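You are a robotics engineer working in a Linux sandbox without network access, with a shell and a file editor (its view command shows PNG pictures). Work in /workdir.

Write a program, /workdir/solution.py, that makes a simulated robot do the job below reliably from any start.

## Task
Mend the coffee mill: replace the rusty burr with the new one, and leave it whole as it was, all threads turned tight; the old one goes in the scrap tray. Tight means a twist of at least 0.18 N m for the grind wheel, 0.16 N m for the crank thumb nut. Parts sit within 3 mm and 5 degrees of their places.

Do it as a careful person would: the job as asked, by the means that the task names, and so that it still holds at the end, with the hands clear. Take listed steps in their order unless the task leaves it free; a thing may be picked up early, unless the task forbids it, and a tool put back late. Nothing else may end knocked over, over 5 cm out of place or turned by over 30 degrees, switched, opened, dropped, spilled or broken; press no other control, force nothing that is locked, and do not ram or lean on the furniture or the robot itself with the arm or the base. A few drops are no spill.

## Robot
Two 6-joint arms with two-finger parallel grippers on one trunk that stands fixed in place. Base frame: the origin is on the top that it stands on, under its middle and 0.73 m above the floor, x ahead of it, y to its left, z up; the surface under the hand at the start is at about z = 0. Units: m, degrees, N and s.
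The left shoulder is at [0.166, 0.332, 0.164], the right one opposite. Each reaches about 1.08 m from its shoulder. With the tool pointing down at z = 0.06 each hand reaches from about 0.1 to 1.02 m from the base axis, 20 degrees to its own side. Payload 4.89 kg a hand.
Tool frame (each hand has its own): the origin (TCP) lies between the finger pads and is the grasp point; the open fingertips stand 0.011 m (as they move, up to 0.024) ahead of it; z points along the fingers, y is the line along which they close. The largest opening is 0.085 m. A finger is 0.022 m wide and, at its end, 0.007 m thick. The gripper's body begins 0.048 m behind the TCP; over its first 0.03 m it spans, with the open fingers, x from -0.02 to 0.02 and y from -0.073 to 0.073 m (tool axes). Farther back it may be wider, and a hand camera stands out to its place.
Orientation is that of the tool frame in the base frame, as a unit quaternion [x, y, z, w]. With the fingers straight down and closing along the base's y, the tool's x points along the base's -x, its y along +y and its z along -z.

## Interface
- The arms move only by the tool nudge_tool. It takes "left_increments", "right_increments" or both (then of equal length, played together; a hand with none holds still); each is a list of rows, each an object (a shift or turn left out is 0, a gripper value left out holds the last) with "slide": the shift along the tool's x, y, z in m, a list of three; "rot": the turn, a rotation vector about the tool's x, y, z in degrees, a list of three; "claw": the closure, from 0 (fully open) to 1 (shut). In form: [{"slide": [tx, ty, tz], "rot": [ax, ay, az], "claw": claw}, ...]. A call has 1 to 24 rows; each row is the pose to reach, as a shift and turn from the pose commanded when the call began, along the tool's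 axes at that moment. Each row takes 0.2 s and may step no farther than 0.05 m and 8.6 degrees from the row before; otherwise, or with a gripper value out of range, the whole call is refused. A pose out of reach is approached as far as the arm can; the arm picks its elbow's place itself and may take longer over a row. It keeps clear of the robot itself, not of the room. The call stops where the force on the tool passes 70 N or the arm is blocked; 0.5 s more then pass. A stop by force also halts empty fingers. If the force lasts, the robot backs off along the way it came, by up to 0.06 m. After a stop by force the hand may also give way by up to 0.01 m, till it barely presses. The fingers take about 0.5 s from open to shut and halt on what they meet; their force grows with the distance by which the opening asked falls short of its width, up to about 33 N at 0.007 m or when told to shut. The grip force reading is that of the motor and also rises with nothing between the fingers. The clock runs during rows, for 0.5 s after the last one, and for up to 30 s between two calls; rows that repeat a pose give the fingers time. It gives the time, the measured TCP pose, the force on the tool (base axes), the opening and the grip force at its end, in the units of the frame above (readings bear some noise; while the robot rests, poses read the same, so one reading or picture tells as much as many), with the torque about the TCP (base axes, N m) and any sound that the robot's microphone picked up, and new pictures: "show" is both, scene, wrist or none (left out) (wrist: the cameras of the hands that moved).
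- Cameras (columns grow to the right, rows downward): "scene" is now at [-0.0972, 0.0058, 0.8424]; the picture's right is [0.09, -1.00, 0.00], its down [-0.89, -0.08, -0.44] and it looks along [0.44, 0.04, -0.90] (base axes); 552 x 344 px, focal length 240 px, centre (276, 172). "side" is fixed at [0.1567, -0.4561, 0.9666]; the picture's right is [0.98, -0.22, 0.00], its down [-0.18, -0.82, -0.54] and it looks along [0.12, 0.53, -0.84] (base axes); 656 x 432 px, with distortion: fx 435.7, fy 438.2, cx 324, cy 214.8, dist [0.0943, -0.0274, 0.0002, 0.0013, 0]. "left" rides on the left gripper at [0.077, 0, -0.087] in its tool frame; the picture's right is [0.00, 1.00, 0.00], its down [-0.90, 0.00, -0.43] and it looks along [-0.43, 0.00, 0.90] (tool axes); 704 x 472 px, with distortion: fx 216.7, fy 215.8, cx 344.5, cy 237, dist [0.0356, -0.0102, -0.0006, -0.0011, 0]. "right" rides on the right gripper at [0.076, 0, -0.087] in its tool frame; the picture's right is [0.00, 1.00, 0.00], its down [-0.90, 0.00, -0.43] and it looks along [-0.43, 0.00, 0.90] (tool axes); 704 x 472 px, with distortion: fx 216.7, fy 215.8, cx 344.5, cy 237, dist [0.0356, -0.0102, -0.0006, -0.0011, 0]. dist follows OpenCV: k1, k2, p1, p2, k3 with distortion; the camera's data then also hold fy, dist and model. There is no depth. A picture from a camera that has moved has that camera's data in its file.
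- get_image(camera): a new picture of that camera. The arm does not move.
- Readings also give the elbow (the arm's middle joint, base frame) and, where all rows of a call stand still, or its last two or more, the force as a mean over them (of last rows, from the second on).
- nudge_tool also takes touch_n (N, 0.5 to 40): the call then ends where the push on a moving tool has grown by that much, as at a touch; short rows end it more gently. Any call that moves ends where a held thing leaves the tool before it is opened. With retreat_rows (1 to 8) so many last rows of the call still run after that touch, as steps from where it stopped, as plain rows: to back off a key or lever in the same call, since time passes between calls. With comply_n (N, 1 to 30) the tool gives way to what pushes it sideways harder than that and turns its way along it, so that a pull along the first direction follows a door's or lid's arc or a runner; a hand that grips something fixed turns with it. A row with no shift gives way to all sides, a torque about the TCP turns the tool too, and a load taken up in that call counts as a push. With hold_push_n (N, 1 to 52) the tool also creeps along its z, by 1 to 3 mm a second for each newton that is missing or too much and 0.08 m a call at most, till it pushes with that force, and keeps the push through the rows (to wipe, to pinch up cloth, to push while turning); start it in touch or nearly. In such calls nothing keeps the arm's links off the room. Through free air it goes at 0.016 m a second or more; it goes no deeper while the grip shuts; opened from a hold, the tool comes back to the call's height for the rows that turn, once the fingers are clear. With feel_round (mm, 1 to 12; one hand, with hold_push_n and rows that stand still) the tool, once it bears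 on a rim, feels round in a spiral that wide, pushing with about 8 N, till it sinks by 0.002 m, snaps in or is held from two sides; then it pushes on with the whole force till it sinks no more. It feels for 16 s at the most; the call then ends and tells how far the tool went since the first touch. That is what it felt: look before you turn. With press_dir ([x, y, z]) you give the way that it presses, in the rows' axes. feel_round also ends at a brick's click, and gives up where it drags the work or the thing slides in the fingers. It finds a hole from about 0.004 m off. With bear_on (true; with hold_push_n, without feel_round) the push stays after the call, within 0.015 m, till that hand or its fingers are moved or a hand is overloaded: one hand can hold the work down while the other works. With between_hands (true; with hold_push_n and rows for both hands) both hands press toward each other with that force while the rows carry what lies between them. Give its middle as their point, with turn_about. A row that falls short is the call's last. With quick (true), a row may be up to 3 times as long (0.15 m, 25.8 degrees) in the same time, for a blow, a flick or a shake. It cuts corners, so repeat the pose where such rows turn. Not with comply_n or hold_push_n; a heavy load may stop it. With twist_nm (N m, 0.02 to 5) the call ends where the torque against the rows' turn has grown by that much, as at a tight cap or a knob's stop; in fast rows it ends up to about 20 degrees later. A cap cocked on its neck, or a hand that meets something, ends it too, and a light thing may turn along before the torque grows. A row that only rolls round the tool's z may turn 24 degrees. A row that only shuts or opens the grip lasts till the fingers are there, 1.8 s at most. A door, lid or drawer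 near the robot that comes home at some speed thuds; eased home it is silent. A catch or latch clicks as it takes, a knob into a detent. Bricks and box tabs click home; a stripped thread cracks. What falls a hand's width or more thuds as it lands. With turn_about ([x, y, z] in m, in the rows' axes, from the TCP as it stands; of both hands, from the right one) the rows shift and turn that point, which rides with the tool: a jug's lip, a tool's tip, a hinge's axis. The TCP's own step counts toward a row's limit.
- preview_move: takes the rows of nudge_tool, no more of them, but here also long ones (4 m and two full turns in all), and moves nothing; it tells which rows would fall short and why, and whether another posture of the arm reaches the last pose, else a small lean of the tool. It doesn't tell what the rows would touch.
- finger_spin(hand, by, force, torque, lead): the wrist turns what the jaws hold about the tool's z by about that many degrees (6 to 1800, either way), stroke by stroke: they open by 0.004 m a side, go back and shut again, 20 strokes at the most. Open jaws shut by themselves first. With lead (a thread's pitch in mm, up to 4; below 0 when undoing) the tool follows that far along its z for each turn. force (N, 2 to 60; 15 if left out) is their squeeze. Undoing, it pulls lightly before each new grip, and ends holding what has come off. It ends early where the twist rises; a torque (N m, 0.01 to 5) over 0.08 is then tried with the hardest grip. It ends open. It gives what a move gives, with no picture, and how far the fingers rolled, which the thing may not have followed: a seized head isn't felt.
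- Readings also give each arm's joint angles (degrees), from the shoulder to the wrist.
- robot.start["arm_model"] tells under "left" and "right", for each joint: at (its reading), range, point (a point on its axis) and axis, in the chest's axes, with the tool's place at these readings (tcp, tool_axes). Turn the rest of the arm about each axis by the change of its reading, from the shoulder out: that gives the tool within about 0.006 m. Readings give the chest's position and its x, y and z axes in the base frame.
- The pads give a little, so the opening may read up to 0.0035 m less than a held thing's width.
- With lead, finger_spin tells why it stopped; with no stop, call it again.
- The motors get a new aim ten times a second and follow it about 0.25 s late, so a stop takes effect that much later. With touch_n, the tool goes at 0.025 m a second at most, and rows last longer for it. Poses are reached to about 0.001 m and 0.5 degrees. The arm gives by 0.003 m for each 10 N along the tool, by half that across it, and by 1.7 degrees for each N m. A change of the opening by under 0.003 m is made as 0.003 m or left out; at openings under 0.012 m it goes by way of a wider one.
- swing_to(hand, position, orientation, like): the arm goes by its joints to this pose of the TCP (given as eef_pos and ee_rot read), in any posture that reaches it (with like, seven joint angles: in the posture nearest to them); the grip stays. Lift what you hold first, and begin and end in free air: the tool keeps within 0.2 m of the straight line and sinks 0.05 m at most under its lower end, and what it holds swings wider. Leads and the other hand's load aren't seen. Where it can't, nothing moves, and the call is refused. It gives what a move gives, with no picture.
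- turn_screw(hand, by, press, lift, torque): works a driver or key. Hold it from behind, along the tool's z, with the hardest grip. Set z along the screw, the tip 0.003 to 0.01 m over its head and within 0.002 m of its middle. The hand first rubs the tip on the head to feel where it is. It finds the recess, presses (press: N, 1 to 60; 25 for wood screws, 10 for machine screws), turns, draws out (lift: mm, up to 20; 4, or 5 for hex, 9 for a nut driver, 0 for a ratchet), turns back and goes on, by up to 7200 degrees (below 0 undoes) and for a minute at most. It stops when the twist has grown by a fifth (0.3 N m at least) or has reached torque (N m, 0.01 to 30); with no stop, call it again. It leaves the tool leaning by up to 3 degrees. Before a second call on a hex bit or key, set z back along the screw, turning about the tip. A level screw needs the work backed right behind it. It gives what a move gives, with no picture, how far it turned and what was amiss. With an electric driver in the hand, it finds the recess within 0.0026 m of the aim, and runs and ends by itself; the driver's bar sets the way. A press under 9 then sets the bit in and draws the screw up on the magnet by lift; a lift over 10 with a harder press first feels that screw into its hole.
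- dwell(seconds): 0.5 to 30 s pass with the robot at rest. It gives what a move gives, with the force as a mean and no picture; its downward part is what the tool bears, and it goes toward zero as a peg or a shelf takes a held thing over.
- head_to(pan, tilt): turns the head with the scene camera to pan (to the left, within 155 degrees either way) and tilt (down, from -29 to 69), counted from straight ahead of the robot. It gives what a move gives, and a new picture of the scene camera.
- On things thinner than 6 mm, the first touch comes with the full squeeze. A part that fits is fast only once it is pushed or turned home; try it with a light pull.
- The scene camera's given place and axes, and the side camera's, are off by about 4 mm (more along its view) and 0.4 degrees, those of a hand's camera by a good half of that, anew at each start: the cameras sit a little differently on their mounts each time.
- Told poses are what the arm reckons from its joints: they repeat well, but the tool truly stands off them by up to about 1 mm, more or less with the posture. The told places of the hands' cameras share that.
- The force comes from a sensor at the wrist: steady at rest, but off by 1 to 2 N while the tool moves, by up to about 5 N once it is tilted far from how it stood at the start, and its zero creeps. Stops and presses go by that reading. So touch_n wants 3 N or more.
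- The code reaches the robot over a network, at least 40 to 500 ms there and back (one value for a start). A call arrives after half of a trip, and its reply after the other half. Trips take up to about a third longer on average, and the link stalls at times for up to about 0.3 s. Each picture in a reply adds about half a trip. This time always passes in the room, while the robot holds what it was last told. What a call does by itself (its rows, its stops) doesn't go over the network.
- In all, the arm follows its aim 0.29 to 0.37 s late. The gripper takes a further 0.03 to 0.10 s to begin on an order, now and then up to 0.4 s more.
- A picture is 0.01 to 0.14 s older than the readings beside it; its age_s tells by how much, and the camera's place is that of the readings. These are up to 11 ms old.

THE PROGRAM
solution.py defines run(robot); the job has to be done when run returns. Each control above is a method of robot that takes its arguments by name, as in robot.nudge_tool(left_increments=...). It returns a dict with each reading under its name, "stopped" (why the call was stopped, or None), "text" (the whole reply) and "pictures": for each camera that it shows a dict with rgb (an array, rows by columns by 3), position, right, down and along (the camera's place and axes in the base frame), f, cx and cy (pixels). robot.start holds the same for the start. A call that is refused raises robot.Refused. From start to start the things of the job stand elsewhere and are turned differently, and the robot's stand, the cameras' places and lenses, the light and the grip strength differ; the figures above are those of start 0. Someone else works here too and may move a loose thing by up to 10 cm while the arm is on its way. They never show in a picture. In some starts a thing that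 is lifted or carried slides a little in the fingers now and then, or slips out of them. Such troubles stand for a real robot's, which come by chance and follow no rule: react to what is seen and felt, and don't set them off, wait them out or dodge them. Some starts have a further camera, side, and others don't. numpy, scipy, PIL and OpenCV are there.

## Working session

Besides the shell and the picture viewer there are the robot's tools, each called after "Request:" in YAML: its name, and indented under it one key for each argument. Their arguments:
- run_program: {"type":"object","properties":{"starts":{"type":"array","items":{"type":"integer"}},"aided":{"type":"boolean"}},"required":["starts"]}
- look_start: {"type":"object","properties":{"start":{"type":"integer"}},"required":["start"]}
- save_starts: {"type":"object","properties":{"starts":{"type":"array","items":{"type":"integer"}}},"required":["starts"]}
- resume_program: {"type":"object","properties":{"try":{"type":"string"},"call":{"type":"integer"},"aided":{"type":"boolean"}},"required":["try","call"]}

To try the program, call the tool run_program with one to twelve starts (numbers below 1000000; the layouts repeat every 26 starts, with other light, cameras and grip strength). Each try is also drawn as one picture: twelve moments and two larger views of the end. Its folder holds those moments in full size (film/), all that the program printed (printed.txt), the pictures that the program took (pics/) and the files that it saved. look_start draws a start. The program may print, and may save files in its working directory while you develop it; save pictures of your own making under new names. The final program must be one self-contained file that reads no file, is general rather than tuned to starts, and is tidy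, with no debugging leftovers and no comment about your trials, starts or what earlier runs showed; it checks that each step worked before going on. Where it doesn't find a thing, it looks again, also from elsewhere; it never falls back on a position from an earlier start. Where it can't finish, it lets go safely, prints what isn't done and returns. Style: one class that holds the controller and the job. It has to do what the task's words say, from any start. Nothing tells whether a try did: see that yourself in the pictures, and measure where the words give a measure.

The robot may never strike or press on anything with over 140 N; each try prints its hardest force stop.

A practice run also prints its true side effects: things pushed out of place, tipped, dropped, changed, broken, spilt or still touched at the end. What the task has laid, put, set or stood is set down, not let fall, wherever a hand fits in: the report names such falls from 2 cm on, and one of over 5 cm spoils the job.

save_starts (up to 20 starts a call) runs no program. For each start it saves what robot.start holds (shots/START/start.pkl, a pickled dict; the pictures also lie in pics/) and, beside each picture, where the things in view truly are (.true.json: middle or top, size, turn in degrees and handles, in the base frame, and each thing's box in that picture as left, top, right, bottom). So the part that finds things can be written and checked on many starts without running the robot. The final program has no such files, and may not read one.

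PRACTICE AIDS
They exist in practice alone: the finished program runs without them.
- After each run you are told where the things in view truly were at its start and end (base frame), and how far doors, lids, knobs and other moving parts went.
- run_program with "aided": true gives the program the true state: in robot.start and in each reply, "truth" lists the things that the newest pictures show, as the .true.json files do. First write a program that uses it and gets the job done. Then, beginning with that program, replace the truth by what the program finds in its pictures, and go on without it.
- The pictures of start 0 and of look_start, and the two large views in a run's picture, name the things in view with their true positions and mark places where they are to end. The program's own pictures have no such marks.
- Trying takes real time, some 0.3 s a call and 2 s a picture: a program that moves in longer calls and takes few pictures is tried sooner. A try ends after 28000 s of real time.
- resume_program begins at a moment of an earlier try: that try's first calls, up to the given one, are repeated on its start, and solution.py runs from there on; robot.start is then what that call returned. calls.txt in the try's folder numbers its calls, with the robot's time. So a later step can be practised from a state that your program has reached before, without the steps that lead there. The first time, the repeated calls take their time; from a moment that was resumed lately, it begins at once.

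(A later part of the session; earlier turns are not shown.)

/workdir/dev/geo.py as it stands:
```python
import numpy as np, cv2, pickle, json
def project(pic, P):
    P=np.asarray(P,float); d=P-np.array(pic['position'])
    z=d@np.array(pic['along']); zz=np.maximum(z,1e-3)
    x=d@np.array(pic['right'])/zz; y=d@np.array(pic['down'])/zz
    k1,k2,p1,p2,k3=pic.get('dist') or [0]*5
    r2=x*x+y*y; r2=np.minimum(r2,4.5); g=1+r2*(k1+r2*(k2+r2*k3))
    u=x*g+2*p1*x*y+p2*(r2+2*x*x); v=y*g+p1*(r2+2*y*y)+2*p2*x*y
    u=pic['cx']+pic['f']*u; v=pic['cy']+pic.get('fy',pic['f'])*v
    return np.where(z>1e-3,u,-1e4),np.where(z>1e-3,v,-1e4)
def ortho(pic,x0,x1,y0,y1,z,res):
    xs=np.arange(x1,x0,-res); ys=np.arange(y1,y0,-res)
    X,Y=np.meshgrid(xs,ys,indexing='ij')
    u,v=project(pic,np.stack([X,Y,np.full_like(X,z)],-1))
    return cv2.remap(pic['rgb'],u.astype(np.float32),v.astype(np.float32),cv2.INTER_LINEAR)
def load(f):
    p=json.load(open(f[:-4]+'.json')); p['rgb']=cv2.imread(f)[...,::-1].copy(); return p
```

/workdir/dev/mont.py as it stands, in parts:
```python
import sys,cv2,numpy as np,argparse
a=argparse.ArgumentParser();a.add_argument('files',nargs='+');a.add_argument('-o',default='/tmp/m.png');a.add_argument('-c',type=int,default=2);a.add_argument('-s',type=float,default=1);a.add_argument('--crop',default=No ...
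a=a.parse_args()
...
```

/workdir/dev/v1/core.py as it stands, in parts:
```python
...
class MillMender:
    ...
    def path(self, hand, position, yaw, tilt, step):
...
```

Request:
run_program:
  starts: [104,106,111,122,125,129]
  aided: true

```text
start 104: the program ran to its end; ended at 160 s after 94 calls; force stops 0; side effects: none; picture: runs/017_start104/film.png
truly, at the start (base frame, m): coffee mill body middle [0.273, 0.167, 0.102], turned -110.0 degrees; new burr middle [0.251, -0.239, 0.02], turned -114.0 degrees; mill hopper middle [0.273, 0.167, 0.133], turned -110.0 degrees; lock collar middle [0.273, 0.167, 0.176], turned -110.0 degrees; mill crank middle [0.256, 0.121, 0.203], turned -110.0 degrees; grind wheel middle [0.273, 0.167, 0.168], turned -110.0 degrees; crank thumb nut middle [0.273, 0.167, 0.201], turned -110.0 degrees; rusty burr middle [0.273, 0.167, 0.119], turned -110.0 degrees; cmill scrap top [0.236, 0.407, 0.004], turned -73.0 degrees; coffee mill leaflet middle [0.656, 0.07, 0.133], turned -92.0 degrees; scrap tray middle [0.236, 0.407, 0.015], turned -73.0 degrees
truly, at the end (base frame, m): coffee mill body middle [0.273, 0.168, 0.102], turned -110.0 degrees; new burr middle [0.251, -0.239, 0.02], turned -114.0 degrees; mill hopper middle [0.273, 0.168, 0.133], turned -110.0 degrees; lock collar middle [0.273, 0.168, 0.177], turned -109.0 degrees; mill crank middle [0.574, -0.433, 0.023], turned -98.0 degrees; grind wheel middle [0.273, 0.168, 0.168], turned -109.0 degrees; crank thumb nut middle [0.461, -0.32, 0.009], turned 175.0 degrees; rusty burr middle [0.272, 0.168, 0.119], turned -110.0 degrees; cmill scrap top [0.236, 0.407, 0.004], turned -73.0 degrees; coffee mill drawer middle [0.253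, 0.175, 0.028], slid to 0.0 (shut 0.0, open 0.06); scrap tray middle [0.236, 0.407, 0.015], turned -73.0 degrees; coffee mill leaflet middle [0.656, 0.07, 0.133], turned -92.0 degrees
truly, parts that move: coffee mill drawer slides from 0 (shut) to 60 (open) mm: 0 at the start, 0 to 0 on the way, 0 at the end
! 7 travel<view<measure_mill right hand out of reach, approached as far as the arm can: row 14 (row 14: the arm would meet the other arm; short by 0.009 m and 1.0 degrees)
! 11 travel<view<measure_mill right hand out of reach, approached as far as the arm can: row 16 (row 16: the arm would meet the other arm; short by 0.011 m and 10.0 degrees)
! 13 travel<view<measure_mill right hand out of reach, approached as far as the arm can: row 1 (row 1: the arm would meet the other arm; short by 0.007 m and 8.0 degrees)
! 15 travel<view<measure_mill right hand out of reach, approached as far as the arm can: row 5 (row 5: the arm would meet the other arm; short by 0.004 m and 4.0 degrees)
! 17 travel<view<measure_mill right hand out of reach, approached as far as the arm can: row 4 (row 4: the arm would meet the other arm; short by 0.012 m and 8.0 degrees)
! 65 travel<view<measure_mill right hand out of reach, approached as far as the arm can: row 15 (row 15: the arm would meet the other arm; short by 0.007 m and 1.0 degrees)
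! 67 travel<grasp<take_off right hand out of reach, approached as far as the arm can: row 1 (row 1: the arm would meet the other arm; short by 0.036 m and 6.0 degrees)
! 86 travel<view<measure_mill right hand out of reach, approached as far as the arm can: row 17 (row 17: the arm would meet the other arm; short by 0.004 m and 0.0 degrees)
! 88 travel<grasp<take_off right hand out of reach, approached as far as the arm can: row 1 (row 1: the arm would meet the other arm; short by 0.036 m and 6.0 degrees)
! 90 grasp<take_off<mend right hand out of reach, approached as far as the arm can: row 1 (row 1: the arm would meet the other arm; short by 0.003 m and 0.0 degrees)
Traceback (most recent call last):
  File "solution.py", line 546, in run
    m.mend()
    ~~~~~~^^
  File "solution.py", line 381, in mend
    self.lay_aside(name, self.take_off('right', name))
                         ~~~~~~~~~~~~~^^^^^^^^^^^^^^^
  File "solution.py", line 323, in take_off
    raise RuntimeError('no grip on the ' + name)
RuntimeError: no grip on the collar

start 106: the program ran to its end; ended at 800 s after 444 calls; force stops 0; side effects: none; picture: runs/017_start106/film.png
truly, at the start (base frame, m): coffee mill body middle [0.18, -0.05, 0.102], turned -80.0 degrees; new burr middle [0.207, -0.473, 0.02], turned -59.0 degrees; mill hopper middle [0.18, -0.05, 0.133], turned -80.0 degrees; lock collar middle [0.18, -0.05, 0.176], turned -80.0 degrees; mill crank middle [0.189, -0.099, 0.203], turned -80.0 degrees; grind wheel middle [0.18, -0.05, 0.168], turned -80.0 degrees; crank thumb nut middle [0.18, -0.05, 0.201], turned -80.0 degrees; rusty burr middle [0.18, -0.05, 0.119], turned -80.0 degrees; cmill scrap top [0.278, 0.256, 0.004], turned -79.0 degrees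; coffee mill leaflet middle [0.643, 0.026, 0.133], turned -95.0 degrees
truly, at the end (base frame, m): coffee mill body middle [0.181, -0.05, 0.102], turned -80.0 degrees; new burr middle [0.355, -0.284, 0.016], turned -108.0 degrees; mill hopper middle [0.64, -0.47, 0.03], turned 162.0 degrees; lock collar middle [0.571, -0.32, 0.005], turned -93.0 degrees; mill crank middle [0.461, -0.472, 0.023], turned -80.0 degrees; grind wheel middle [0.46, -0.21, 0.005], turned -125.0 degrees; crank thumb nut middle [0.459, -0.32, 0.009], turned -146.0 degrees; rusty burr middle [0.181, -0.05, 0.119], turned -79.0 degrees; cmill scrap top [0.278, 0.256, 0.004], turned -79.0 degrees; blue parts tray middle [0.207, -0.473, 0.006], turned -59.0 degrees; coffee mill drawer middle [0.16, -0.054, 0.028], slid to 0.0 (shut 0.0, open 0.06); coffee mill leaflet middle [0.643, 0.026, 0.133], turned -95.0 degrees
truly, parts that move: coffee mill drawer slides from 0 (shut) to 60 (open) mm: 0 at the start, 0 to 0 on the way, 0 at the end
! 190 travel<view<measure_mill left hand out of reach, approached as far as the arm can: row 16 (row 16: the arm would meet the other arm; short by 0.003 m and 4.0 degrees)
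! 192 travel<view<measure_mill left hand out of reach, approached as far as the arm can: row 1 (row 1: the arm would meet the other arm; short by 0.027 m and 4.0 degrees)
! 203 travel<view<find_scrap_tray left hand out of reach, approached as far as the arm can: row 1 (row 1: the arm would meet the other arm; short by 0.017 m and 0.0 degrees)
! 205 travel<set_down<mend left hand out of reach, approached as far as the arm can: row 1 (row 1: the arm would meet the other arm; short by 0.014 m and 0.0 degrees)
! 212 park<mend<run left hand out of reach, approached as far as the arm can: row 3 (row 3: the arm would meet the other arm; short by 0.008 m and 0.0 degrees)
Traceback (most recent call last):
  File "solution.py", line 546, in run
    m.mend()
    ~~~~~~^^
  File "solution.py", line 388, in mend
    self.put_on(name)
    ~~~~~~~~~~~^^^^^^
  File "solution.py", line 368, in put_on
    raise RuntimeError('the %s does not go on' % name)
RuntimeError: the new burr does not go on

start 111: the program ran to its end; ended at 749 s after 459 calls; force stops 0; side effects: none; picture: runs/017_start111/film.png
truly, at the start (base frame, m): coffee mill body middle [0.23, -0.083, 0.102], turned -144.0 degrees; new burr middle [0.239, -0.302, 0.02], turned -114.0 degrees; mill hopper middle [0.23, -0.083, 0.133], turned -144.0 degrees; mill crank middle [0.19, -0.112, 0.203], turned -144.0 degrees; grind wheel middle [0.23, -0.083, 0.168], turned -144.0 degrees; crank thumb nut middle [0.23, -0.083, 0.201], turned -144.0 degrees; rusty burr middle [0.23, -0.083, 0.119], turned -144.0 degrees; cmill scrap top [0.283, 0.352, 0.004], turned -89.0 degrees; coffee mill leaflet middle [0.648, 0.066, 0.133], turned -88.0 degrees
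truly, at the end (base frame, m): coffee mill body middle [0.229, -0.084, 0.102], turned -144.0 degrees; new burr middle [0.228, -0.084, 0.119], turned -103.0 degrees; mill hopper middle [0.229, -0.084, 0.133], turned -143.0 degrees; mill crank middle [0.188, -0.111, 0.203], turned -147.0 degrees; grind wheel middle [0.229, -0.084, 0.167], turned -10.0 degrees; crank thumb nut middle [0.229, -0.084, 0.201], turned -33.0 degrees; rusty burr middle [0.283, 0.352, 0.02], turned -103.0 degrees; cmill scrap top [0.283, 0.352, 0.004], turned -89.0 degrees
truly, parts that move: coffee mill drawer slides from 0 (shut) to 60 (open) mm: 0 at the start, 0 to 0 on the way, 0 at the end
333 wheel tight after 2169
452 thumb nut tight after 2187
done

start 122: the program ran to its end; ended at 484 s after 254 calls; force stops 1, the hardest at 135 N; side effects: none; picture: runs/017_start122/film.png
truly, at the start (base frame, m): coffee mill body middle [0.255, -0.187, 0.102], turned -137.0 degrees; new burr middle [0.219, -0.37, 0.02], turned -61.0 degrees; mill hopper middle [0.255, -0.187, 0.133], turned -137.0 degrees; lock collar middle [0.255, -0.187, 0.176], turned -137.0 degrees; mill crank middle [0.219, -0.221, 0.203], turned -137.0 degrees; grind wheel middle [0.255, -0.187, 0.168], turned -137.0 degrees; crank thumb nut middle [0.255, -0.187, 0.201], turned -137.0 degrees; rusty burr middle [0.255, -0.187, 0.119], turned -137.0 degrees; cmill scrap top [0.26, 0.302, 0.004], turned -106.0 degrees; coffee mill leaflet middle [0.643, -0.126, 0.133], turned -88.0 degrees; coffee mill drawer middle [0.241, -0.172, 0.028], slid to 0.0 (shut 0.0, open 0.06); blue parts tray middle [0.219, -0.37, 0.006], turned -61.0 degrees
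truly, at the end (base frame, m): coffee mill body middle [0.254, -0.188, 0.102], turned -137.0 degrees; new burr middle [0.219, -0.37, 0.02], turned -61.0 degrees; mill hopper middle [0.675, -0.553, 0.03], turned 146.0 degrees; lock collar middle [0.536, -0.203, 0.005], turned 34.0 degrees; mill crank middle [0.46, -0.471, 0.023], turned -137.0 degrees; grind wheel middle [0.604, -0.436, 0.005], turned 178.0 degrees; crank thumb nut middle [0.461, -0.32, 0.009], turned -175.0 degrees; rusty burr middle [0.253, -0.188, 0.119], turned -141.0 degrees; cmill scrap top [0.26, 0.302, 0.004], turned -106.0 degrees; coffee mill drawer middle [0.24, -0.173, 0.028], slid to 0.0 (shut 0.0, open 0.06); blue parts tray middle [0.219, -0.37, 0.006], turned -61.0 degrees; coffee mill leaflet middle [0.643, -0.126, 0.133], turned -88.0 degrees
truly, parts that move: coffee mill drawer slides from 0 (shut) to 60 (open) mm: 0 at the start, 0 to 0 on the way, 0 at the end
meet the other arm; short by 0.011 m and 0.0 degrees) | stops so far: 1, 
! 230 travel<view<find right hand out of reach, approached as far as the arm can: row 1 (row 1: the arm would meet the other arm; short by 0.037 m and 2.0 degrees) | stops so far: 1, 
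! 232 travel<view<find right hand out of reach, approached as far as the arm can: row 1 (row 1: the arm would meet the other arm; short by 0.037 m and 2.0 degrees) | stops so far: 1, 
! 234 travel<grasp<put_on right hand out of reach, approached as far as the arm can: row 1 (row 1: the arm would meet the other arm; short by 0.033 m and 2.0 degrees) | stops so far: 1, 
! 236 grasp<put_on<mend right hand out of reach, approached as far as the arm can: row 1 (row 1: the arm would meet the other arm; short by 0.003 m and 0.0 degrees) | stops so far: 1, 
! 237 jaws<grasp<put_on stops so far: 1, the hardest at 135 N
! 238 jaws<let_go<put_on stops so far: 1, the hardest at 135 N
! 239 let_go<put_on<mend right hand out of reach, approached as far as the arm can: row 1 (row 1: the arm would meet the other arm; short by 0.012 m and 0.0 degrees) | stops so far: 1, 
! 241 travel<view<find right hand out of reach, approached as far as the arm can: row 1 (row 1: the arm would meet the other arm; short by 0.037 m and 2.0 degrees) | stops so far: 1, 
! 243 travel<view<find right hand out of reach, approached as far as the arm can: row 1 (row 1: the arm would meet the other arm; short by 0.037 m and 2.0 degrees) | stops so far: 1, 
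! 245 travel<grasp<put_on right hand out of reach, approached as far as the arm can: row 1 (row 1: the arm would meet the other arm; short by 0.033 m and 2.0 degrees) | stops so far: 1, 
! 247 grasp<put_on<mend right hand out of reach, approached as far as the arm can: row 1 (row 1: the arm would meet the other arm; short by 0.003 m and 0.0 degrees) | stops so far: 1, 
! 248 jaws<grasp<put_on stops so far: 1, the hardest at 135 N
! 249 jaws<let_go<put_on stops so far: 1, the hardest at 135 N
! 250 let_go<put_on<mend right hand out of reach, approached as far as the arm can: row 1 (row 1: the arm would meet the other arm; short by 0.013 m and 0.0 degrees) | stops so far: 1, 
Traceback (most recent call last):
  File "solution.py", line 546, in run
    m.mend()
    ~~~~~~^^
  File "solution.py", line 388, in mend
    self.put_on(name)
    ~~~~~~~~~~~^^^^^^
  File "solution.py", line 368, in put_on
    raise RuntimeError('the %s does not go on' % name)
RuntimeError: the new burr does not go on

start 125: the program ran to its end; ended at 908 s after 473 calls; force stops 3, the hardest at 124 N; side effects: none; picture: runs/017_start125/film.png
truly, at the start (base frame, m): coffee mill body middle [0.362, -0.186, 0.102], turned -63.0 degrees; new burr middle [0.257, -0.402, 0.02], turned -87.0 degrees; mill hopper middle [0.362, -0.186, 0.133], turned -63.0 degrees; lock collar middle [0.362, -0.186, 0.176], turned -63.0 degrees; mill crank middle [0.385, -0.23, 0.203], turned -63.0 degrees; grind wheel middle [0.362, -0.186, 0.168], turned -63.0 degrees; crank thumb nut middle [0.362, -0.186, 0.201], turned -63.0 degrees; rusty burr middle [0.362, -0.186, 0.119], turned -63.0 degrees; cmill scrap top [0.245, 0.327, 0.004], turned -106.0 degrees; coffee mill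 leaflet middle [0.617, -0.056, 0.133], turned -99.0 degrees
truly, at the end (base frame, m): coffee mill body middle [0.361, -0.187, 0.102], turned -64.0 degrees; new burr middle [0.361, -0.187, 0.119], turned -76.0 degrees; mill hopper middle [0.362, -0.187, 0.133], turned -63.0 degrees; lock collar middle [0.361, -0.186, 0.176], turned -66.0 degrees; mill crank middle [0.381, -0.232, 0.203], turned -67.0 degrees; grind wheel middle [0.361, -0.187, 0.167], turned 75.0 degrees; crank thumb nut middle [0.361, -0.187, 0.201], turned 56.0 degrees; rusty burr middle [0.246, 0.328, 0.02], turned -29.0 degrees; cmill scrap top [0.245, 0.327, 0.004], turned -106.0 degrees
truly, parts that move: coffee mill drawer slides from 0 (shut) to 60 (open) mm: 0 at the start, 0 to 0 on the way, 0 at the end
roll<screw_on<put_on stops so far: 3, the hardest at 124 N
! 435 jaws<screw_on<put_on stops so far: 3, the hardest at 124 N
! 436 roll<screw_on<put_on stops so far: 3, the hardest at 124 N
! 437 jaws<screw_on<put_on stops so far: 3, the hardest at 124 N
! 438 roll<screw_on<put_on stops so far: 3, the hardest at 124 N
! 439 jaws<screw_on<put_on stops so far: 3, the hardest at 124 N
! 440 roll<screw_on<put_on stops so far: 3, the hardest at 124 N
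! 441 jaws<screw_on<put_on stops so far: 3, the hardest at 124 N
! 442 roll<screw_on<put_on stops so far: 3, the hardest at 124 N
! 443 jaws<screw_on<put_on stops so far: 3, the hardest at 124 N
! 444 roll<screw_on<put_on stops so far: 3, the hardest at 124 N
! 445 jaws<screw_on<put_on stops so far: 3, the hardest at 124 N
! 446 roll<screw_on<put_on stops so far: 3, the hardest at 124 N
! 447 jaws<screw_on<put_on stops so far: 3, the hardest at 124 N
! 448 roll<screw_on<put_on stops so far: 3, the hardest at 124 N
! 449 jaws<screw_on<put_on stops so far: 3, the hardest at 124 N
! 450 roll<screw_on<put_on stops so far: 3, the hardest at 124 N
! 451 jaws<screw_on<put_on stops so far: 3, the hardest at 124 N
! 452 roll<screw_on<put_on stops so far: 3, the hardest at 124 N
! 453 jaws<screw_on<put_on stops so far: 3, the hardest at 124 N
! 454 roll<screw_on<put_on stops so far: 3, the hardest at 124 N
! 455 jaws<screw_on<put_on stops so far: 3, the hardest at 124 N
! 456 roll<screw_on<put_on stops so far: 3, the hardest at 124 N
! 457 roll<screw_on<put_on stops so far: 3, the hardest at 124 N
! 458 tighten<screw_on<put_on stops so far: 3, the hardest at 124 N
! 459 roll<tighten<screw_on stops so far: 3, the hardest at 124 N
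! 460 roll<tighten<screw_on stops so far: 3, the hardest at 124 N
! 461 roll<tighten<screw_on stops so far: 3, the hardest at 124 N
! 462 roll<tighten<screw_on stops so far: 3, the hardest at 124 N
! 463 roll<tighten<screw_on stops so far: 3, the hardest at 124 N
! 464 roll<tighten<screw_on stops so far: 3, the hardest at 124 N
! 465 roll<tighten<screw_on stops so far: 3, the hardest at 124 N
! 466 roll<tighten<screw_on stops so far: 3, the hardest at 124 N
466 thumb nut tight after 2175
! 467 jaws<let_go<put_on stops so far: 3, the hardest at 124 N
! 468 let_go<put_on<mend stops so far: 3, the hardest at 124 N
! 470 travel<view<measure_mill stops so far: 3, the hardest at 124 N
! 472 park<mend<run stops so far: 3, the hardest at 124 N
! 473 travel<park<mend stops so far: 3, the hardest at 124 N
done

start 129: the program ran to its end; ended at 841 s after 459 calls; force stops 0; side effects: none; picture: runs/017_start129/film.png
truly, at the start (base frame, m): coffee mill body middle [0.291, -0.168, 0.102], turned -45.0 degrees; new burr middle [0.211, -0.422, 0.02], turned -102.0 degrees; mill hopper middle [0.291, -0.168, 0.133], turned -45.0 degrees; lock collar middle [0.291, -0.168, 0.176], turned -45.0 degrees; mill crank middle [0.326, -0.203, 0.203], turned -45.0 degrees; grind wheel middle [0.291, -0.168, 0.168], turned -45.0 degrees; crank thumb nut middle [0.291, -0.168, 0.201], turned -45.0 degrees; rusty burr middle [0.291, -0.168, 0.119], turned -45.0 degrees; cmill scrap top [0.247, 0.263, 0.004], turned -60.0 degrees; coffee mill leaflet middle [0.652, -0.118, 0.133], turned -91.0 degrees; coffee mill drawer middle [0.276, -0.183, 0.028], slid to 0.0 (shut 0.0, open 0.06)
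truly, at the end (base frame, m): coffee mill body middle [0.292, -0.168, 0.102], turned -45.0 degrees; new burr middle [0.292, -0.168, 0.119], turned -77.0 degrees; mill hopper middle [0.292, -0.168, 0.133], turned -44.0 degrees; lock collar middle [0.292, -0.168, 0.176], turned -47.0 degrees; mill crank middle [0.325, -0.204, 0.203], turned -48.0 degrees; grind wheel middle [0.292, -0.168, 0.167], turned 84.0 degrees; crank thumb nut middle [0.292, -0.168, 0.201], turned 78.0 degrees; rusty burr middle [0.247, 0.263, 0.02], turned -28.0 degrees; cmill scrap top [0.247, 0.263, 0.004], turned -60.0 degrees
truly, parts that move: coffee mill drawer slides from 0 (shut) to 60 (open) mm: 0 at the start, 0 to 0 on the way, 0 at the end
! 184 travel<view<measure_mill left hand out of reach, approached as far as the arm can: row 4 (row 4: the arm would meet the other arm; short by 0.012 m and 9.0 degrees)
333 wheel tight after 2169
452 thumb nut tight after 2167
done
```

```bash
cd /workdir; for s in 122 125; do echo == $s; grep -n -B2 -A1 "stopped.*70\|passed\|blocked\|left the\|thud" runs/017_start$s/calls.log | cut -c1-260 | head -24; done; grep -h MOVED runs/017_*/printed.txt | cut -c1-200; grep -h "other arm" runs/017_start122/calls.log runs/017_start106/calls.log | head -8 | cut -c1-120
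```

```text
== 122
87-# collar: spot [ 0.48  -0.215] gap 0.065
88-98 t196 travel<view<free_spot r [0.2547 -0.1869 0.2642] F[-1 -0.4 -0.5] M[0.06 -0.13 -0.02] w23.3 j6 -19 
89:99 t199 travel<view<free_spot r [0.5557 -0.2017 0.264] F[-0.8 0.1 0.3] M[-0.02 -0.11 -0.01] w0.0 j6 -0 heard: thud | stopped in row 8 (right hand): the held thing left the tool; the commanded pose is now the measured one
90-# collar spot inhand [ 20.2   1.5 259. ] tilt 180 dyaw 24 | from mill [281. -16.] dyaw 171
--
152-# hopper: spot [ 0.675 -0.55 ] gap 0.065
153-165 t347 travel<view<free_spot r [0.2546 -0.1882 0.3092] F[-0.6 -0.5 -2.1] M[0.08 -0.07 -0.01] w21.8 j6 -20 
154:166 t351 travel<view<free_spot r [0.7238 -0.5644 0.3102] F[-2.4 -0.4 -1.8] M[0.13 -0.22 -0.01] w21.5 j6 -2 stops so far: 1, the hardest at 135 N | stopped in row 16 (right hand): the force on the tool passed its limit at 135 N (the readings are from after 
155-# hopper spot inhand [-3.6 -0.5 44.2] tilt 6 dyaw 171 | from mill [ 472. -379.] dyaw -73
== 125
157-# hopper: spot [ 0.68 -0.55] gap 0.057
158-170 t346 travel<view<free_spot r [0.361 -0.1861 0.3082] F[-0.1 -0.3 -2.8] M[0.04 0 0] w22.0 j6 80 
159:171 t350 travel<view<free_spot r [0.7253 -0.5573 0.3104] F[-2.5 1.8 -3.2] M[-0.18 -0.17 0.01] w22.0 j6 3 stops so far: 1, the hardest at 124 N | stopped in row 14 (right hand): the force on the tool passed its limit at 124 N (the readings are from after th
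160-# hopper spot inhand [-1.7  0.  41.4] tilt 2 dyaw 0 | from mill [ 366. -372.] dyaw 37
--
219-240 t477 let_go<put_on<mend r [0.3698 -0.1841 0.251] F[-0.1 -0.6 -1.5] M[0.01 0.08 -0.03] w33.1 j6 0 stops so far: 1, the hardest at 124 N
220-242 t479 travel<view<find r [0.3696 -0.184 0.2626] F[0 -0.1 -1.4] M[-0.05 0.11 0.01] w33.1 j6 0 stops so far: 1, the hardest at 124 N
221:243 t483 travel<view<find r [0.7199 -0.53 0.2649] F[0.4 -0.1 -0.4] M[-0.01 0.06 0.03] w60.5 j6 -12 stops so far: 2, the hardest at 124 N | stopped in row 14 (right hand): the force on the tool passed its limit at 70 N (the readings are from after the stop)
222:245 t484 travel<view<find r [0.7265 -0.5397 0.2237] F[0.7 -0.1 -0.6] M[0.01 0.12 0.01] w60.5 j6 -13 stops so far: 3, the hardest at 124 N | stopped in row 4 (right hand): the force on the tool passed its limit at 70 N (the readings are from after the stop)
223-247 t487 travel<grasp<put_on r [0.6776 -0.5507 0.1013] F[-0.2 -0.7 0.2] M[0.08 -0.03 0.02] w37.1 j6 0 stops so far: 3, the hardest at 124 N
MOVED 350  near collar coffee mill leaflet [0.623, -0.058, 0.133] -98.0 -> [0.602, -0.04, 0.133] -102.0 0
176 t371 travel<view<measure_mill l [0.312 -0.2201 0.3432] F[-1 -0.7 -0.3] M[0.09 -0.15 0.01] w85.1 j6 0 left hand out o
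178 t373 travel<view<measure_mill l [0.3111 -0.2203 0.3423] F[-0.5 -0.2 0.4] M[0.03 -0.08 0.03] w85.1 j6 -1 left hand ou
180 t374 travel<view<measure_mill l [0.3112 -0.2203 0.3424] F[-0.6 -0.7 -0.1] M[0.1 -0.09 0.02] w85.1 j6 -1 left hand ou
184 t384 travel<view<measure_mill l [0.274 -0.2052 0.2597] F[-0.4 0.3 0.2] M[-0.03 -0.08 0.02] w85.1 j6 10 left hand out
186 t386 travel<view<measure_mill l [0.2741 -0.2052 0.2596] F[-0.4 0.5 0.4] M[-0.07 -0.1 0.02] w60.3 j6 10 left hand out
188 t388 travel<grasp<take_off l [0.2741 -0.2052 0.2596] F[-0.3 0.7 0.2] M[-0.09 -0.06 0.04] w35.2 j6 10 left hand out o
195 t406 lower<take_off<mend l [0.2594 -0.1946 0.2456] F[-0.2 -0.3 -1.1] M[0 -0.06 -0.02] w21.8 j6 10 left hand out of r
197 t408 travel<view<find_scrap_tray l [0.2594 -0.1946 0.2456] F[0.1 -0.3 -0.9] M[-0.01 -0.03 0] w21.8 j6 10 left hand o
```

```bash
cd /workdir; grep -E "^(34[4-9]|35[0-2]) " runs/017_start125/calls.log | cut -c1-130; grep "spot \[" runs/017_start125/calls.log | tr '\n' ' '; echo; for s in 111 129; do echo == $s; grep "^#" runs/017_start$s/calls.log | grep -v "spot \[\|spot inhand\|mill+" | sed 's/inhand//; s/from mill//; s/  */ /g' | cut -c3-90; done
```

```text
345 t678 travel<view<find r [0.6097 -0.35 0.0993] F[0.2 -0.2 -1.2] M[0.01 0.02 0.01] w36.0 j6 -14 stops so far: 3, the hardest at 
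346 t679 travel<view<find r [0.6854 -0.3402 0.1998] F[0.4 -0.2 -0.1] M[0 0.06 0.02] w60.1 j6 -12 stops so far: 3, the hardest at 1
348 t682 travel<view<find r [0.5984 -0.2922 0.0997] F[1 -0.6 -0.3] M[0.08 0.12 0.02] w60.1 j6 -14 stops so far: 3, the hardest at 
349 t683 travel<view<find r [0.5989 -0.292 0.0702] F[0.1 -0.3 0.5] M[0.03 0 0.04] w60.1 j6 -14 stops so far: 3, the hardest at 124
351 t684 travel<grasp<put_on r [0.5984 -0.292 0.0995] F[-0.4 0.2 -0.4] M[-0.03 -0.06 0.01] w60.1 j6 -14 stops so far: 3, the harde
352 t686 travel<grasp<put_on r [0.5234 -0.3098 0.0999] F[0.6 -0.1 -0.4] M[0.01 0.07 0.03] w38.2 j6 -16 stops so far: 3, the hardes
# thumb nut: spot [ 0.5  -0.37] gap 0.070 # crank: spot [ 0.42320846 -0.46723169] gap 0.070 # collar: spot [ 0.61 -0.35] gap 0.070 # wheel: spot [ 0.59 -0.46] gap 0.072 # hopper: spot [ 0.68 -0.55] gap 0.057 
== 111
thumb nut gripped [-0.7 -0.1 17.4] tilt 0 dyaw 153 | [-1. 0.] dyaw 145
thumb nut lifted [-0.8 -0.2 17.4] tilt 0 dyaw 153 | [-1. 0.] dyaw 145
thumb nut: set down at 0.0002
crank gripped [0.6 0.1 6.7] tilt 4 dyaw 180 | [-1. 0.] dyaw 0
crank lifted [0.6 0.3 6.5] tilt 4 dyaw 180 | [-1. 0.] dyaw 0
crank: set down at -0.0004
collar gripped [-0.8 -0.2 21.1] tilt 0 dyaw 180 | [0. 0.] dyaw 0
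collar lifted [-0.9 -0.1 21.3] tilt 0 dyaw 180 | [0. 0.] dyaw 0
collar: set down at 0.0001
wheel gripped [ 0. -0. 21.1] tilt 0 dyaw 170 | [0. 0.] dyaw 161
wheel lifted [-0.5 -0.2 21.6] tilt 0 dyaw 170 | [0. 0.] dyaw 161
wheel: set down at 0.0003
hopper gripped [-0. 0.2 40.6] tilt 0 dyaw -180 | [0. 1.] dyaw 0
hopper lifted [ 0.6 -0.3 40.9] tilt 0 dyaw -180 | [-1. 0.] dyaw 0
hopper: set down at -0.0006
rusty burr gripped [-5.2 0.1 28. ] tilt 0 dyaw -86 | [0. 0.] dyaw 0
rusty burr lifted [-5.8 -0.7 27.8] tilt 0 dyaw -86 | [-1. 0.] dyaw 0
rusty burr tray [-6.2 0.5 28.3] tilt 0 dyaw -86 | [116. 416.] dyaw 40
rusty burr: set down at 0.0040
new burr gripped [-5.4 -0.4 28.3] tilt 1 dyaw -145 | [ 9. -219.] dyaw 31
new burr lifted [-5.7 -0.3 27.8] tilt 1 dyaw -145 | [ 9. -219.] dyaw 31
new burr hover [-5.5 -0.4 28.2] tilt 2 dyaw -146 | [ 0. -1.] dyaw 40
new burr: slide_on bottom 0.1038 goal 0.1030
hopper gripped [ 0.1 0.4 42. ] tilt 0 dyaw -180 | [ 399. -172.] dyaw -34
hopper lifted [-0.4 0.4 42. ] tilt 0 dyaw -180 | [ 399. -172.] dyaw -34
hopper hover [-0.3 0.1 41.4] tilt 0 dyaw -179 | [1. 0.] dyaw 1
hopper: slide_on bottom 0.1230 goal 0.1030
hopper stuck [-0.5 -0.3 41.3] tilt 0 dyaw -179 | [1. 0.] dyaw 1
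hopper: slide_on bottom 0.1035 goal 0.1030
wheel gripped [ 0.3 0. 19.9] tilt 0 dyaw 152 | [ 230. -127.] dyaw -37
wheel lifted [-0.1 -0.3 20.6] tilt 0 dyaw 152 | [ 230. -127.] dyaw -37
wheel hover [ 0.4 -0.4 20.2] tilt 1 dyaw 152 | [0. 0.] dyaw 144
wheel: slide_on bottom 0.1716 goal 0.1720
wheel: tight after 2169
collar gripped [ 0.6 -0. 20.8] tilt 0 dyaw 155 | [ 146. -306.] dyaw -57
collar lifted [ 1.4 -0.2 20.7] tilt 0 dyaw 155 | [ 145. -306.] dyaw -57
collar hover [ 1.4 0.4 21. ] tilt 0 dyaw 155 | [-1. -1.] dyaw -1
collar: slide_on bottom 0.1714 goal 0.1720
crank gripped [ 0.4 -0.5 3.3] tilt 0 dyaw 179 | [ 380. -312.] dyaw 0
crank lifted [1.1 0. 4.1] tilt 0 dyaw 179 | [ 379. -312.] dyaw 0
crank hover [ 0.5 -0. 3.9] tilt 0 dyaw 179 | [-0. -0.] dyaw -1
crank: slide_on bottom 0.1808 goal 0.1810
thumb nut gripped [ 0.5 -0. 17.6] tilt 0 dyaw 135 | [ 231. -236.] dyaw -67
thumb nut lifted [ 0.2 -0.1 18.4] tilt 0 dyaw 135 | [ 231. -236.] dyaw -67
thumb nut hover [ 0.6 0. 17.4] tilt 0 dyaw 135 | [1. 0.] dyaw 128
thumb nut: slide_on bottom 0.1992 goal 0.1990
thumb nut: tight after 2187
== 129
thumb nut gripped [-0. -0.6 17.5] tilt 0 dyaw -74 | [0. 0.] dyaw 161
thumb nut lifted [ 0. -0.5 16.9] tilt 0 dyaw -74 | [0. 0.] dyaw 161
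thumb nut: set down at -0.0004
crank gripped [0.3 0.8 6.4] tilt 4 dyaw 0 | [1. 0.] dyaw 0
crank lifted [0. 0.8 7. ] tilt 4 dyaw 0 | [1. 0.] dyaw 0
crank: set down at -0.0005
collar gripped [ 0.6 0.3 21.4] tilt 0 dyaw -89 | [0. 0.] dyaw 1
collar lifted [ 0.4 0.1 22.6] tilt 0 dyaw -89 | [0. 0.] dyaw 1
collar: set down at 0.0004
wheel gripped [-0.1 0.4 21. ] tilt 0 dyaw -71 | [ 0. -1.] dyaw 163
wheel lifted [-0.4 0.5 20.3] tilt 0 dyaw -71 | [ 0. -1.] dyaw 163
wheel: set down at -0.0002
hopper gripped [-0. -0.2 42. ] tilt 0 dyaw 0 | [0. 0.] dyaw 0
hopper lifted [-0. 0.2 41.5] tilt 0 dyaw 0 | [0. 0.] dyaw 0
hopper: set down at 0.0008
rusty burr gripped [-5.8 0.6 27.1] tilt 0 dyaw 12 | [1. 0.] dyaw 0
rusty burr lifted [-6. 0.4 28.1] tilt 0 dyaw 12 | [1. 0.] dyaw 0
rusty burr tray [-6.3 0.4 27. ] tilt 0 dyaw 12 | [ 5. 389.] dyaw 16
rusty burr: set down at 0.0036
new burr gripped [-5.5 -0.3 27.7] tilt 0 dyaw -101 | [ -80. -254.] dyaw -58
new burr lifted [-5.5 -0.5 27.9] tilt 0 dyaw -101 | [ -80. -254.] dyaw -58
new burr hover [-5.7 -0.1 28.4] tilt 0 dyaw -102 | [0. 0.] dyaw -33
new burr: slide_on bottom 0.1032 goal 0.1030
hopper gripped [-1. 0.2 41.8] tilt 0 dyaw -0 | [ 360. -372.] dyaw 19
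hopper lifted [-1.1 0. 41.4] tilt 0 dyaw -0 | [ 360. -372.] dyaw 19
hopper hover [ 0. 0. 41.5] tilt 1 dyaw 1 | [1. 1.] dyaw 1
hopper: slide_on bottom 0.1530 goal 0.1030
hopper stuck [-0.8 -0.4 41.3] tilt 1 dyaw 0 | [1. 0.] dyaw 0
hopper: slide_on bottom 0.1037 goal 0.1030
wheel gripped [ 0.9 -0. 19.8] tilt 0 dyaw -96 | [ 78. -202.] dyaw -43
wheel lifted [ 0.8 -0.3 20.3] tilt 0 dyaw -96 | [ 78. -202.] dyaw -43
wheel hover [ 1. 0.3 19.8] tilt 0 dyaw -96 | [1. 0.] dyaw 138
wheel: slide_on bottom 0.1898 goal 0.1720
wheel stuck [ 1.1 0.1 20.2] tilt 0 dyaw -96 | [1. 0.] dyaw 138
wheel: slide_on bottom 0.1713 goal 0.1720
wheel: tight after 2169
collar gripped [ 0.4 0.5 21.9] tilt 0 dyaw -103 | [ 302. -241.] dyaw -58
collar lifted [ 0.1 0.4 22.6] tilt 0 dyaw -103 | [ 302. -241.] dyaw -58
collar hover [ 0.4 0.1 22.2] tilt 0 dyaw -104 | [0. 0.] dyaw -1
collar: slide_on bottom 0.1726 goal 0.1720
crank gripped [ 0.5 -0.4 3.6] tilt 0 dyaw -0 | [ 135. -273.] dyaw -1
crank lifted [ 0.6 -0.3 4.4] tilt 0 dyaw -0 | [ 135. -273.] dyaw -1
crank hover [0.9 0.1 4.1] tilt 0 dyaw -0 | [-1. 1.] dyaw 0
crank: slide_on bottom 0.1896 goal 0.1810
crank stuck [ 0.5 -0.4 4.1] tilt 0 dyaw -0 | [-1. -0.] dyaw 0
crank: slide_on bottom 0.1811 goal 0.1810
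thumb nut gripped [-0.1 -0.4 17.1] tilt 0 dyaw -92 | [ 168. -159.] dyaw -35
thumb nut lifted [-0.5 0.4 18. ] tilt 0 dyaw -92 | [ 168. -158.] dyaw -35
thumb nut hover [-0. -0.2 18.2] tilt 0 dyaw -93 | [0. 0.] dyaw 142
thumb nut: slide_on bottom 0.1988 goal 0.1990
thumb nut: tight after 2167
```

```bash
cd /workdir; cat >> dev/geo.py <<'EOF'
import glob, os
def views(pattern, tag=None, part=None, hand=None):
    for d in sorted(glob.glob('/workdir/runs/'+pattern)):
        if not os.path.exists(d+'/views.jsonl'): continue
        for l in open(d+'/views.jsonl'):
            v=json.loads(l)
            if tag and not any(v['tag']==t or (t.endswith('*') and v['tag'].startswith(t[:-1])) for t in tag.split('|')): continue
            if part is not None and v['part'] not in part.split('|'): continue
            if hand and v['hand']!=hand: continue
            f='%s/pics/%03d_%s.png'%(d,v['n'],v['hand'])
            if not os.path.exists(f): continue
            v['file']=f; v['run']=d.split('/')[-1]; v['T']={t['name']:t for t in v.get('truth',[])}
            yield v
TN = {'thumb nut': 'crank thumb nut', 'crank': 'mill crank', 'collar': 'lock collar', 'wheel': 'grind wheel', 'hopper': 'mill hopper','rusty burr': 'rusty burr', 'new burr': 'new burr'}
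def patch(pic,xy,z,half,res): return ortho(pic,xy[0]-half,xy[0]+half,xy[1]-half,xy[1]+half,z,res)
def sheet(ims,cols,out='/tmp/m.png',labels=None):
    H=max(i.shape[0] for i in ims);W=max(i.shape[1] for i in ims)
    ims=[cv2.copyMakeBorder(np.ascontiguousarray(i[...,::-1]),0,H-i.shape[0],0,W-i.shape[1],0) for i in ims]
    if labels:
        for i,l in zip(ims,labels): cv2.putText(i,str(l),(2,11),0,0.38,(0,255,0),1)
    while len(ims)%cols: ims.append(ims[0]*0)
    cv2.imwrite(out,np.vstack([np.hstack(ims[i:i+cols]) for i in range(0,len(ims),cols)]))
EOF
ls runs/017_start111/ runs/017_start111/pics | head -20 | tr '\n' ' '; python3 - <<'EOF'
import sys; sys.path.insert(0,'dev')
from geo import *
ims=[];lab=[]
for run in ('017_start111','017_start125','017_start129'):
  for name,z,half in (('new burr',.035,.035),('hopper',.055,.065),('wheel',.009,.025),('collar',.009,.02),('crank',.012,.03),('thumb nut',.009,.02)):
    v=list(views(run,'near '+name))[-1]; t=v['T'][TN[name]]; xy=np.array(t['centre'][:2])
    if name=='crank': xy-=.05*np.array([np.cos(np.radians(t['yaw'])),np.sin(np.radians(t['yaw']))])
    ims.append(patch(load(v['file']),xy,z,half,half/110)); lab.append('%s %s'%(name,t['yaw']))
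sheet(ims,6,labels=lab)
EOF
```

```text
runs/017_start111/: calls.log calls.txt film film.png pics printed.txt room.png solution.py views.jsonl  runs/017_start111/pics: 000_left.json 000_left.png 000_right.json 000_right.png 000_scene.json 000_scene.png 000_side.json 000_side.png Traceback (most recent call last):
  File "<stdin>", line 6, in <module>
IndexError: list index out of range
```

View /tmp/m.png

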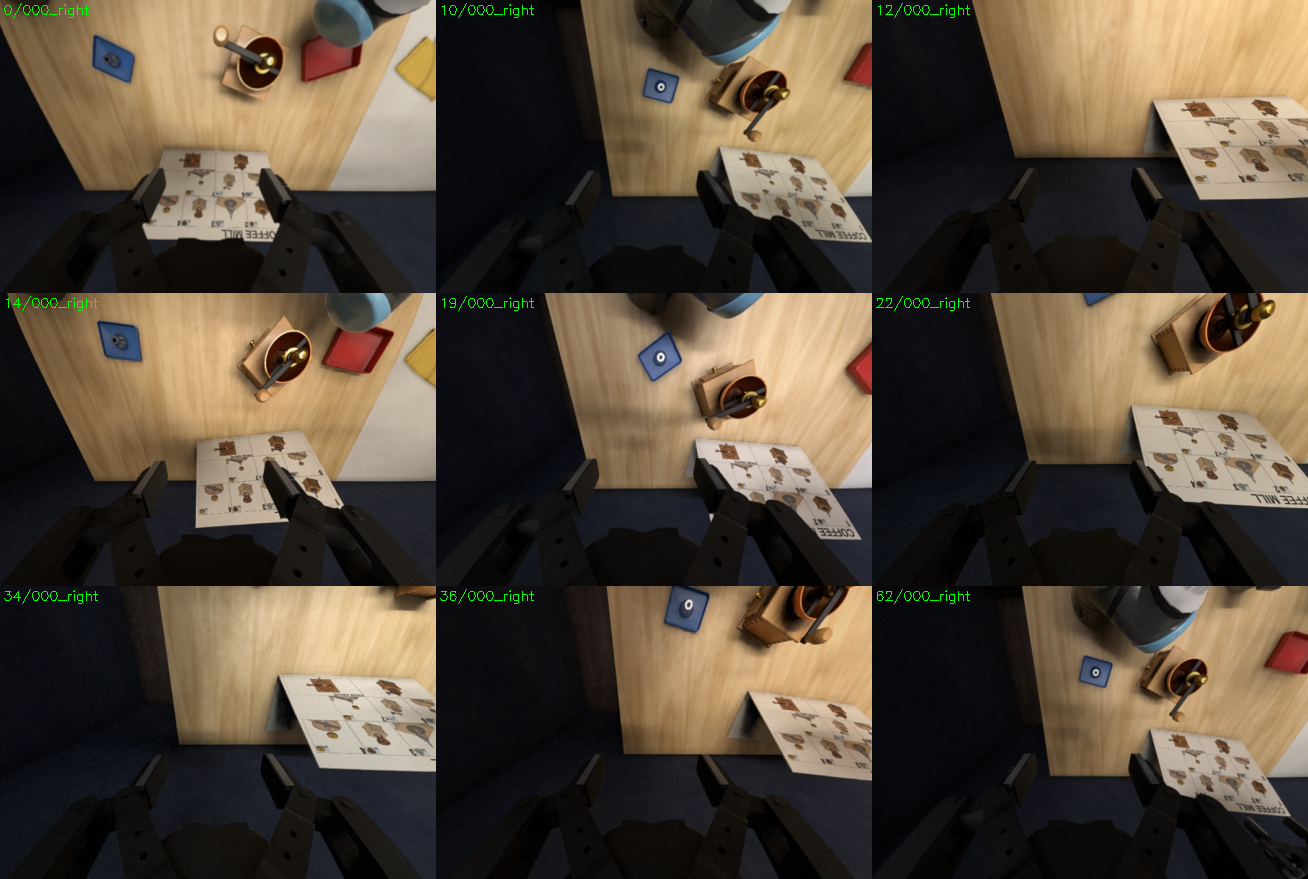

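```bash
cd /workdir; ls runs/017_start111/pics | wc -l; ls runs/017_start129/pics | wc -l;  ls runs/017_start106/pics | wc -l; ls runs/017_start111 runs/017_start111/film | tr '\n' ' '; wc -l runs/017_start111/views.jsonl; cut -c1-60 runs/017_start111/views.jsonl | head -3; ls pics | head; df -h /workdir | tail -1; grep -c get_image runs/017_start111/calls.txt
```

```text
204
208
230
runs/017_start111: calls.log calls.txt film film.png pics printed.txt room.png solution.py views.jsonl  runs/017_start111/film: 00_0s.png 01_26s.png 02_70s.png 03_99s.png 04_128s.png 05_184s.png 06_234s.png 07_327s.png 08_412s.png 09_515s.png 10_710s.png 11_749s.png 98 runs/017_start111/views.jsonl
{"n": 4, "hand": "right", "tag": "survey", "part": "", "pos"
{"n": 6, "hand": "right", "tag": "survey", "part": "", "pos"
{"n": 8, "hand": "right", "tag": "cal", "part": "thumb nut",
/dev/vda        252G  2.0G   80G   3% /
98
```

```bash
cd /workdir; ls runs/017_start111/pics | grep png | head -12 | tr '\n' ' '; grep get_image runs/017_start111/calls.txt | head -4; python3 - <<'EOF'
import json
print([(v['n'],v['tag']) for v in map(json.loads,open('runs/017_start111/views.jsonl')) if 'near' in v['tag']])
EOF
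ls runs/017_start111/pics | grep png | tail -32 | tr '\n' ' '
```

```text
000_left.png 000_right.png 000_scene.png 000_side.png 005_right.png 007_right.png 010_right.png 012_right.png 015_right.png 017_right.png 020_right.png 022_right.png 4 5.3 s get_image
6 7.7 s get_image
8 10.4 s get_image
10 14.4 s get_image
[(219, 'near new burr'), (248, 'near hopper'), (282, 'near wheel'), (343, 'near collar'), (372, 'near crank'), (400, 'near thumb nut')]
321_right.png 326_right.png 329_right.png 331_right.png 335_right.png 338_right.png 379_right.png 383_right.png 387_right.png 391_right.png 394_right.png 396_right.png 400_right.png 403_right.png 410_right.png 415_right.png 417_right.png 420_right.png 423_right.png 425_right.png 429_right.png 432_right.png 438_right.png 443_right.png 446_right.png 450_right.png 453_right.png 455_right.png 459_right.png 462_right.png 503_right.png 505_right.png 
```

```bash
cd /workdir; python3 - <<'EOF'
s=open('dev/geo.py').read()
s=s.replace("""        for l in open(d+'/views.jsonl'):
            v=json.loads(l)
""","""        fs=sorted((f for f in glob.glob(d+'/pics/*.png') if f.endswith(('_left.png','_right.png')) and not os.path.basename(f).startswith('000')),key=lambda f:int(os.path.basename(f).split('_')[0]))
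        for l,f in zip(open(d+'/views.jsonl'),fs):
            v=json.loads(l); assert v['hand'] in f
""").replace("""            f='%s/pics/%03d_%s.png'%(d,v['n'],v['hand'])
            if not os.path.exists(f): continue
""","")
open('dev/geo.py','w').write(s)
EOF
python3 - <<'EOF'
import sys; sys.path.insert(0,'dev')
from geo import *
ims=[];lab=[]
for run in ('017_start111','017_start125','017_start129'):
  for name,z,half in (('new burr',.035,.035),('hopper',.055,.065),('wheel',.009,.025),('collar',.009,.02),('crank',.012,.03),('thumb nut',.009,.02)):
    v=list(views(run,'near '+name))[-1]; t=v['T'][TN[name]]; xy=np.array(t['centre'][:2])
    if name=='crank': xy-=.05*np.array([np.cos(np.radians(t['yaw'])),np.sin(np.radians(t['yaw']))])
    ims.append(patch(load(v['file']),xy,z,half,half/110)); lab.append('%s %s'%(name,t['yaw']))
sheet(ims,6,labels=lab)
EOF
```

```text
(no output)
```

View /tmp/m.png

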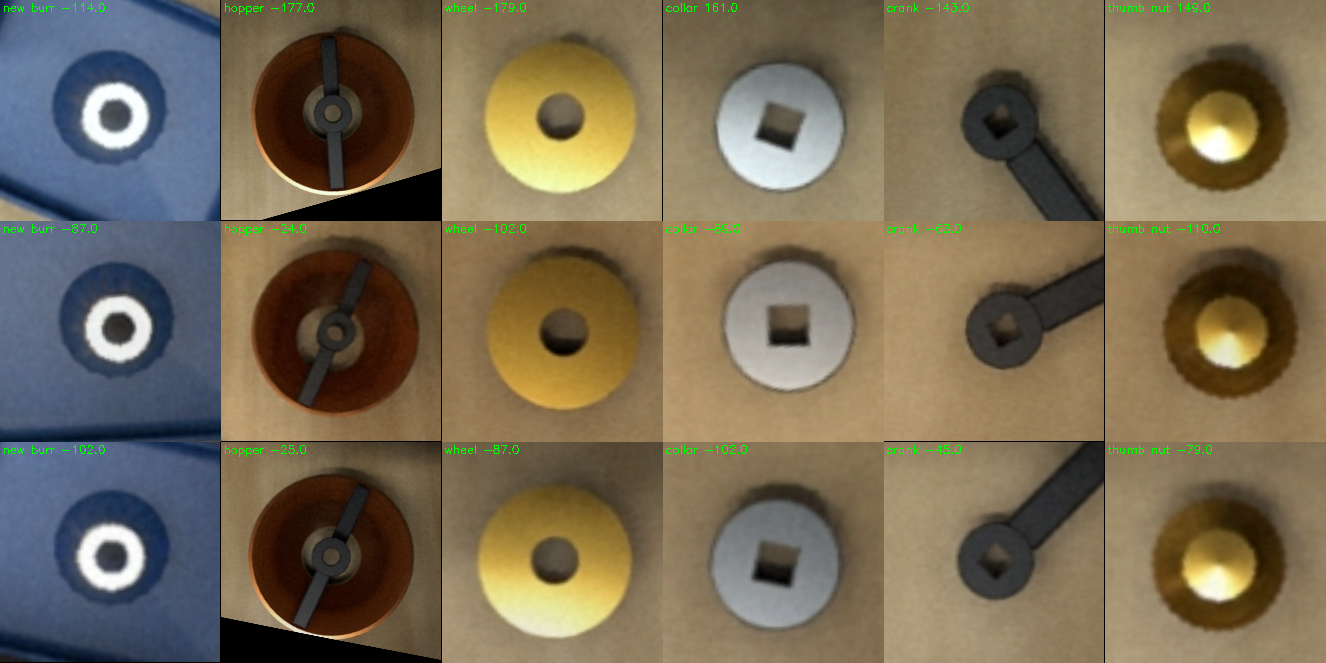

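```bash
cd /workdir; python3 - <<'EOF'
import sys; sys.path.insert(0,'dev')
from geo import *
ims=[];lab=[]
for run in ('017_start111','017_start125'):
  for v in list(views(run,'mill'))[:6]+list(views(run,'mill+')):
    xy=np.array(v['T']['coffee mill body']['centre'][:2])
    z=.103 if 'burr' in v['part'] or (v['part']=='hopper' and v['tag']=='mill+') else .157
    ims.append(patch(load(v['file']),xy,z,.085,.085/110)); lab.append('%s %s'%(v['part'],v['tag']))
sheet(ims,6,labels=lab)
EOF
```

```text
(no output)
```

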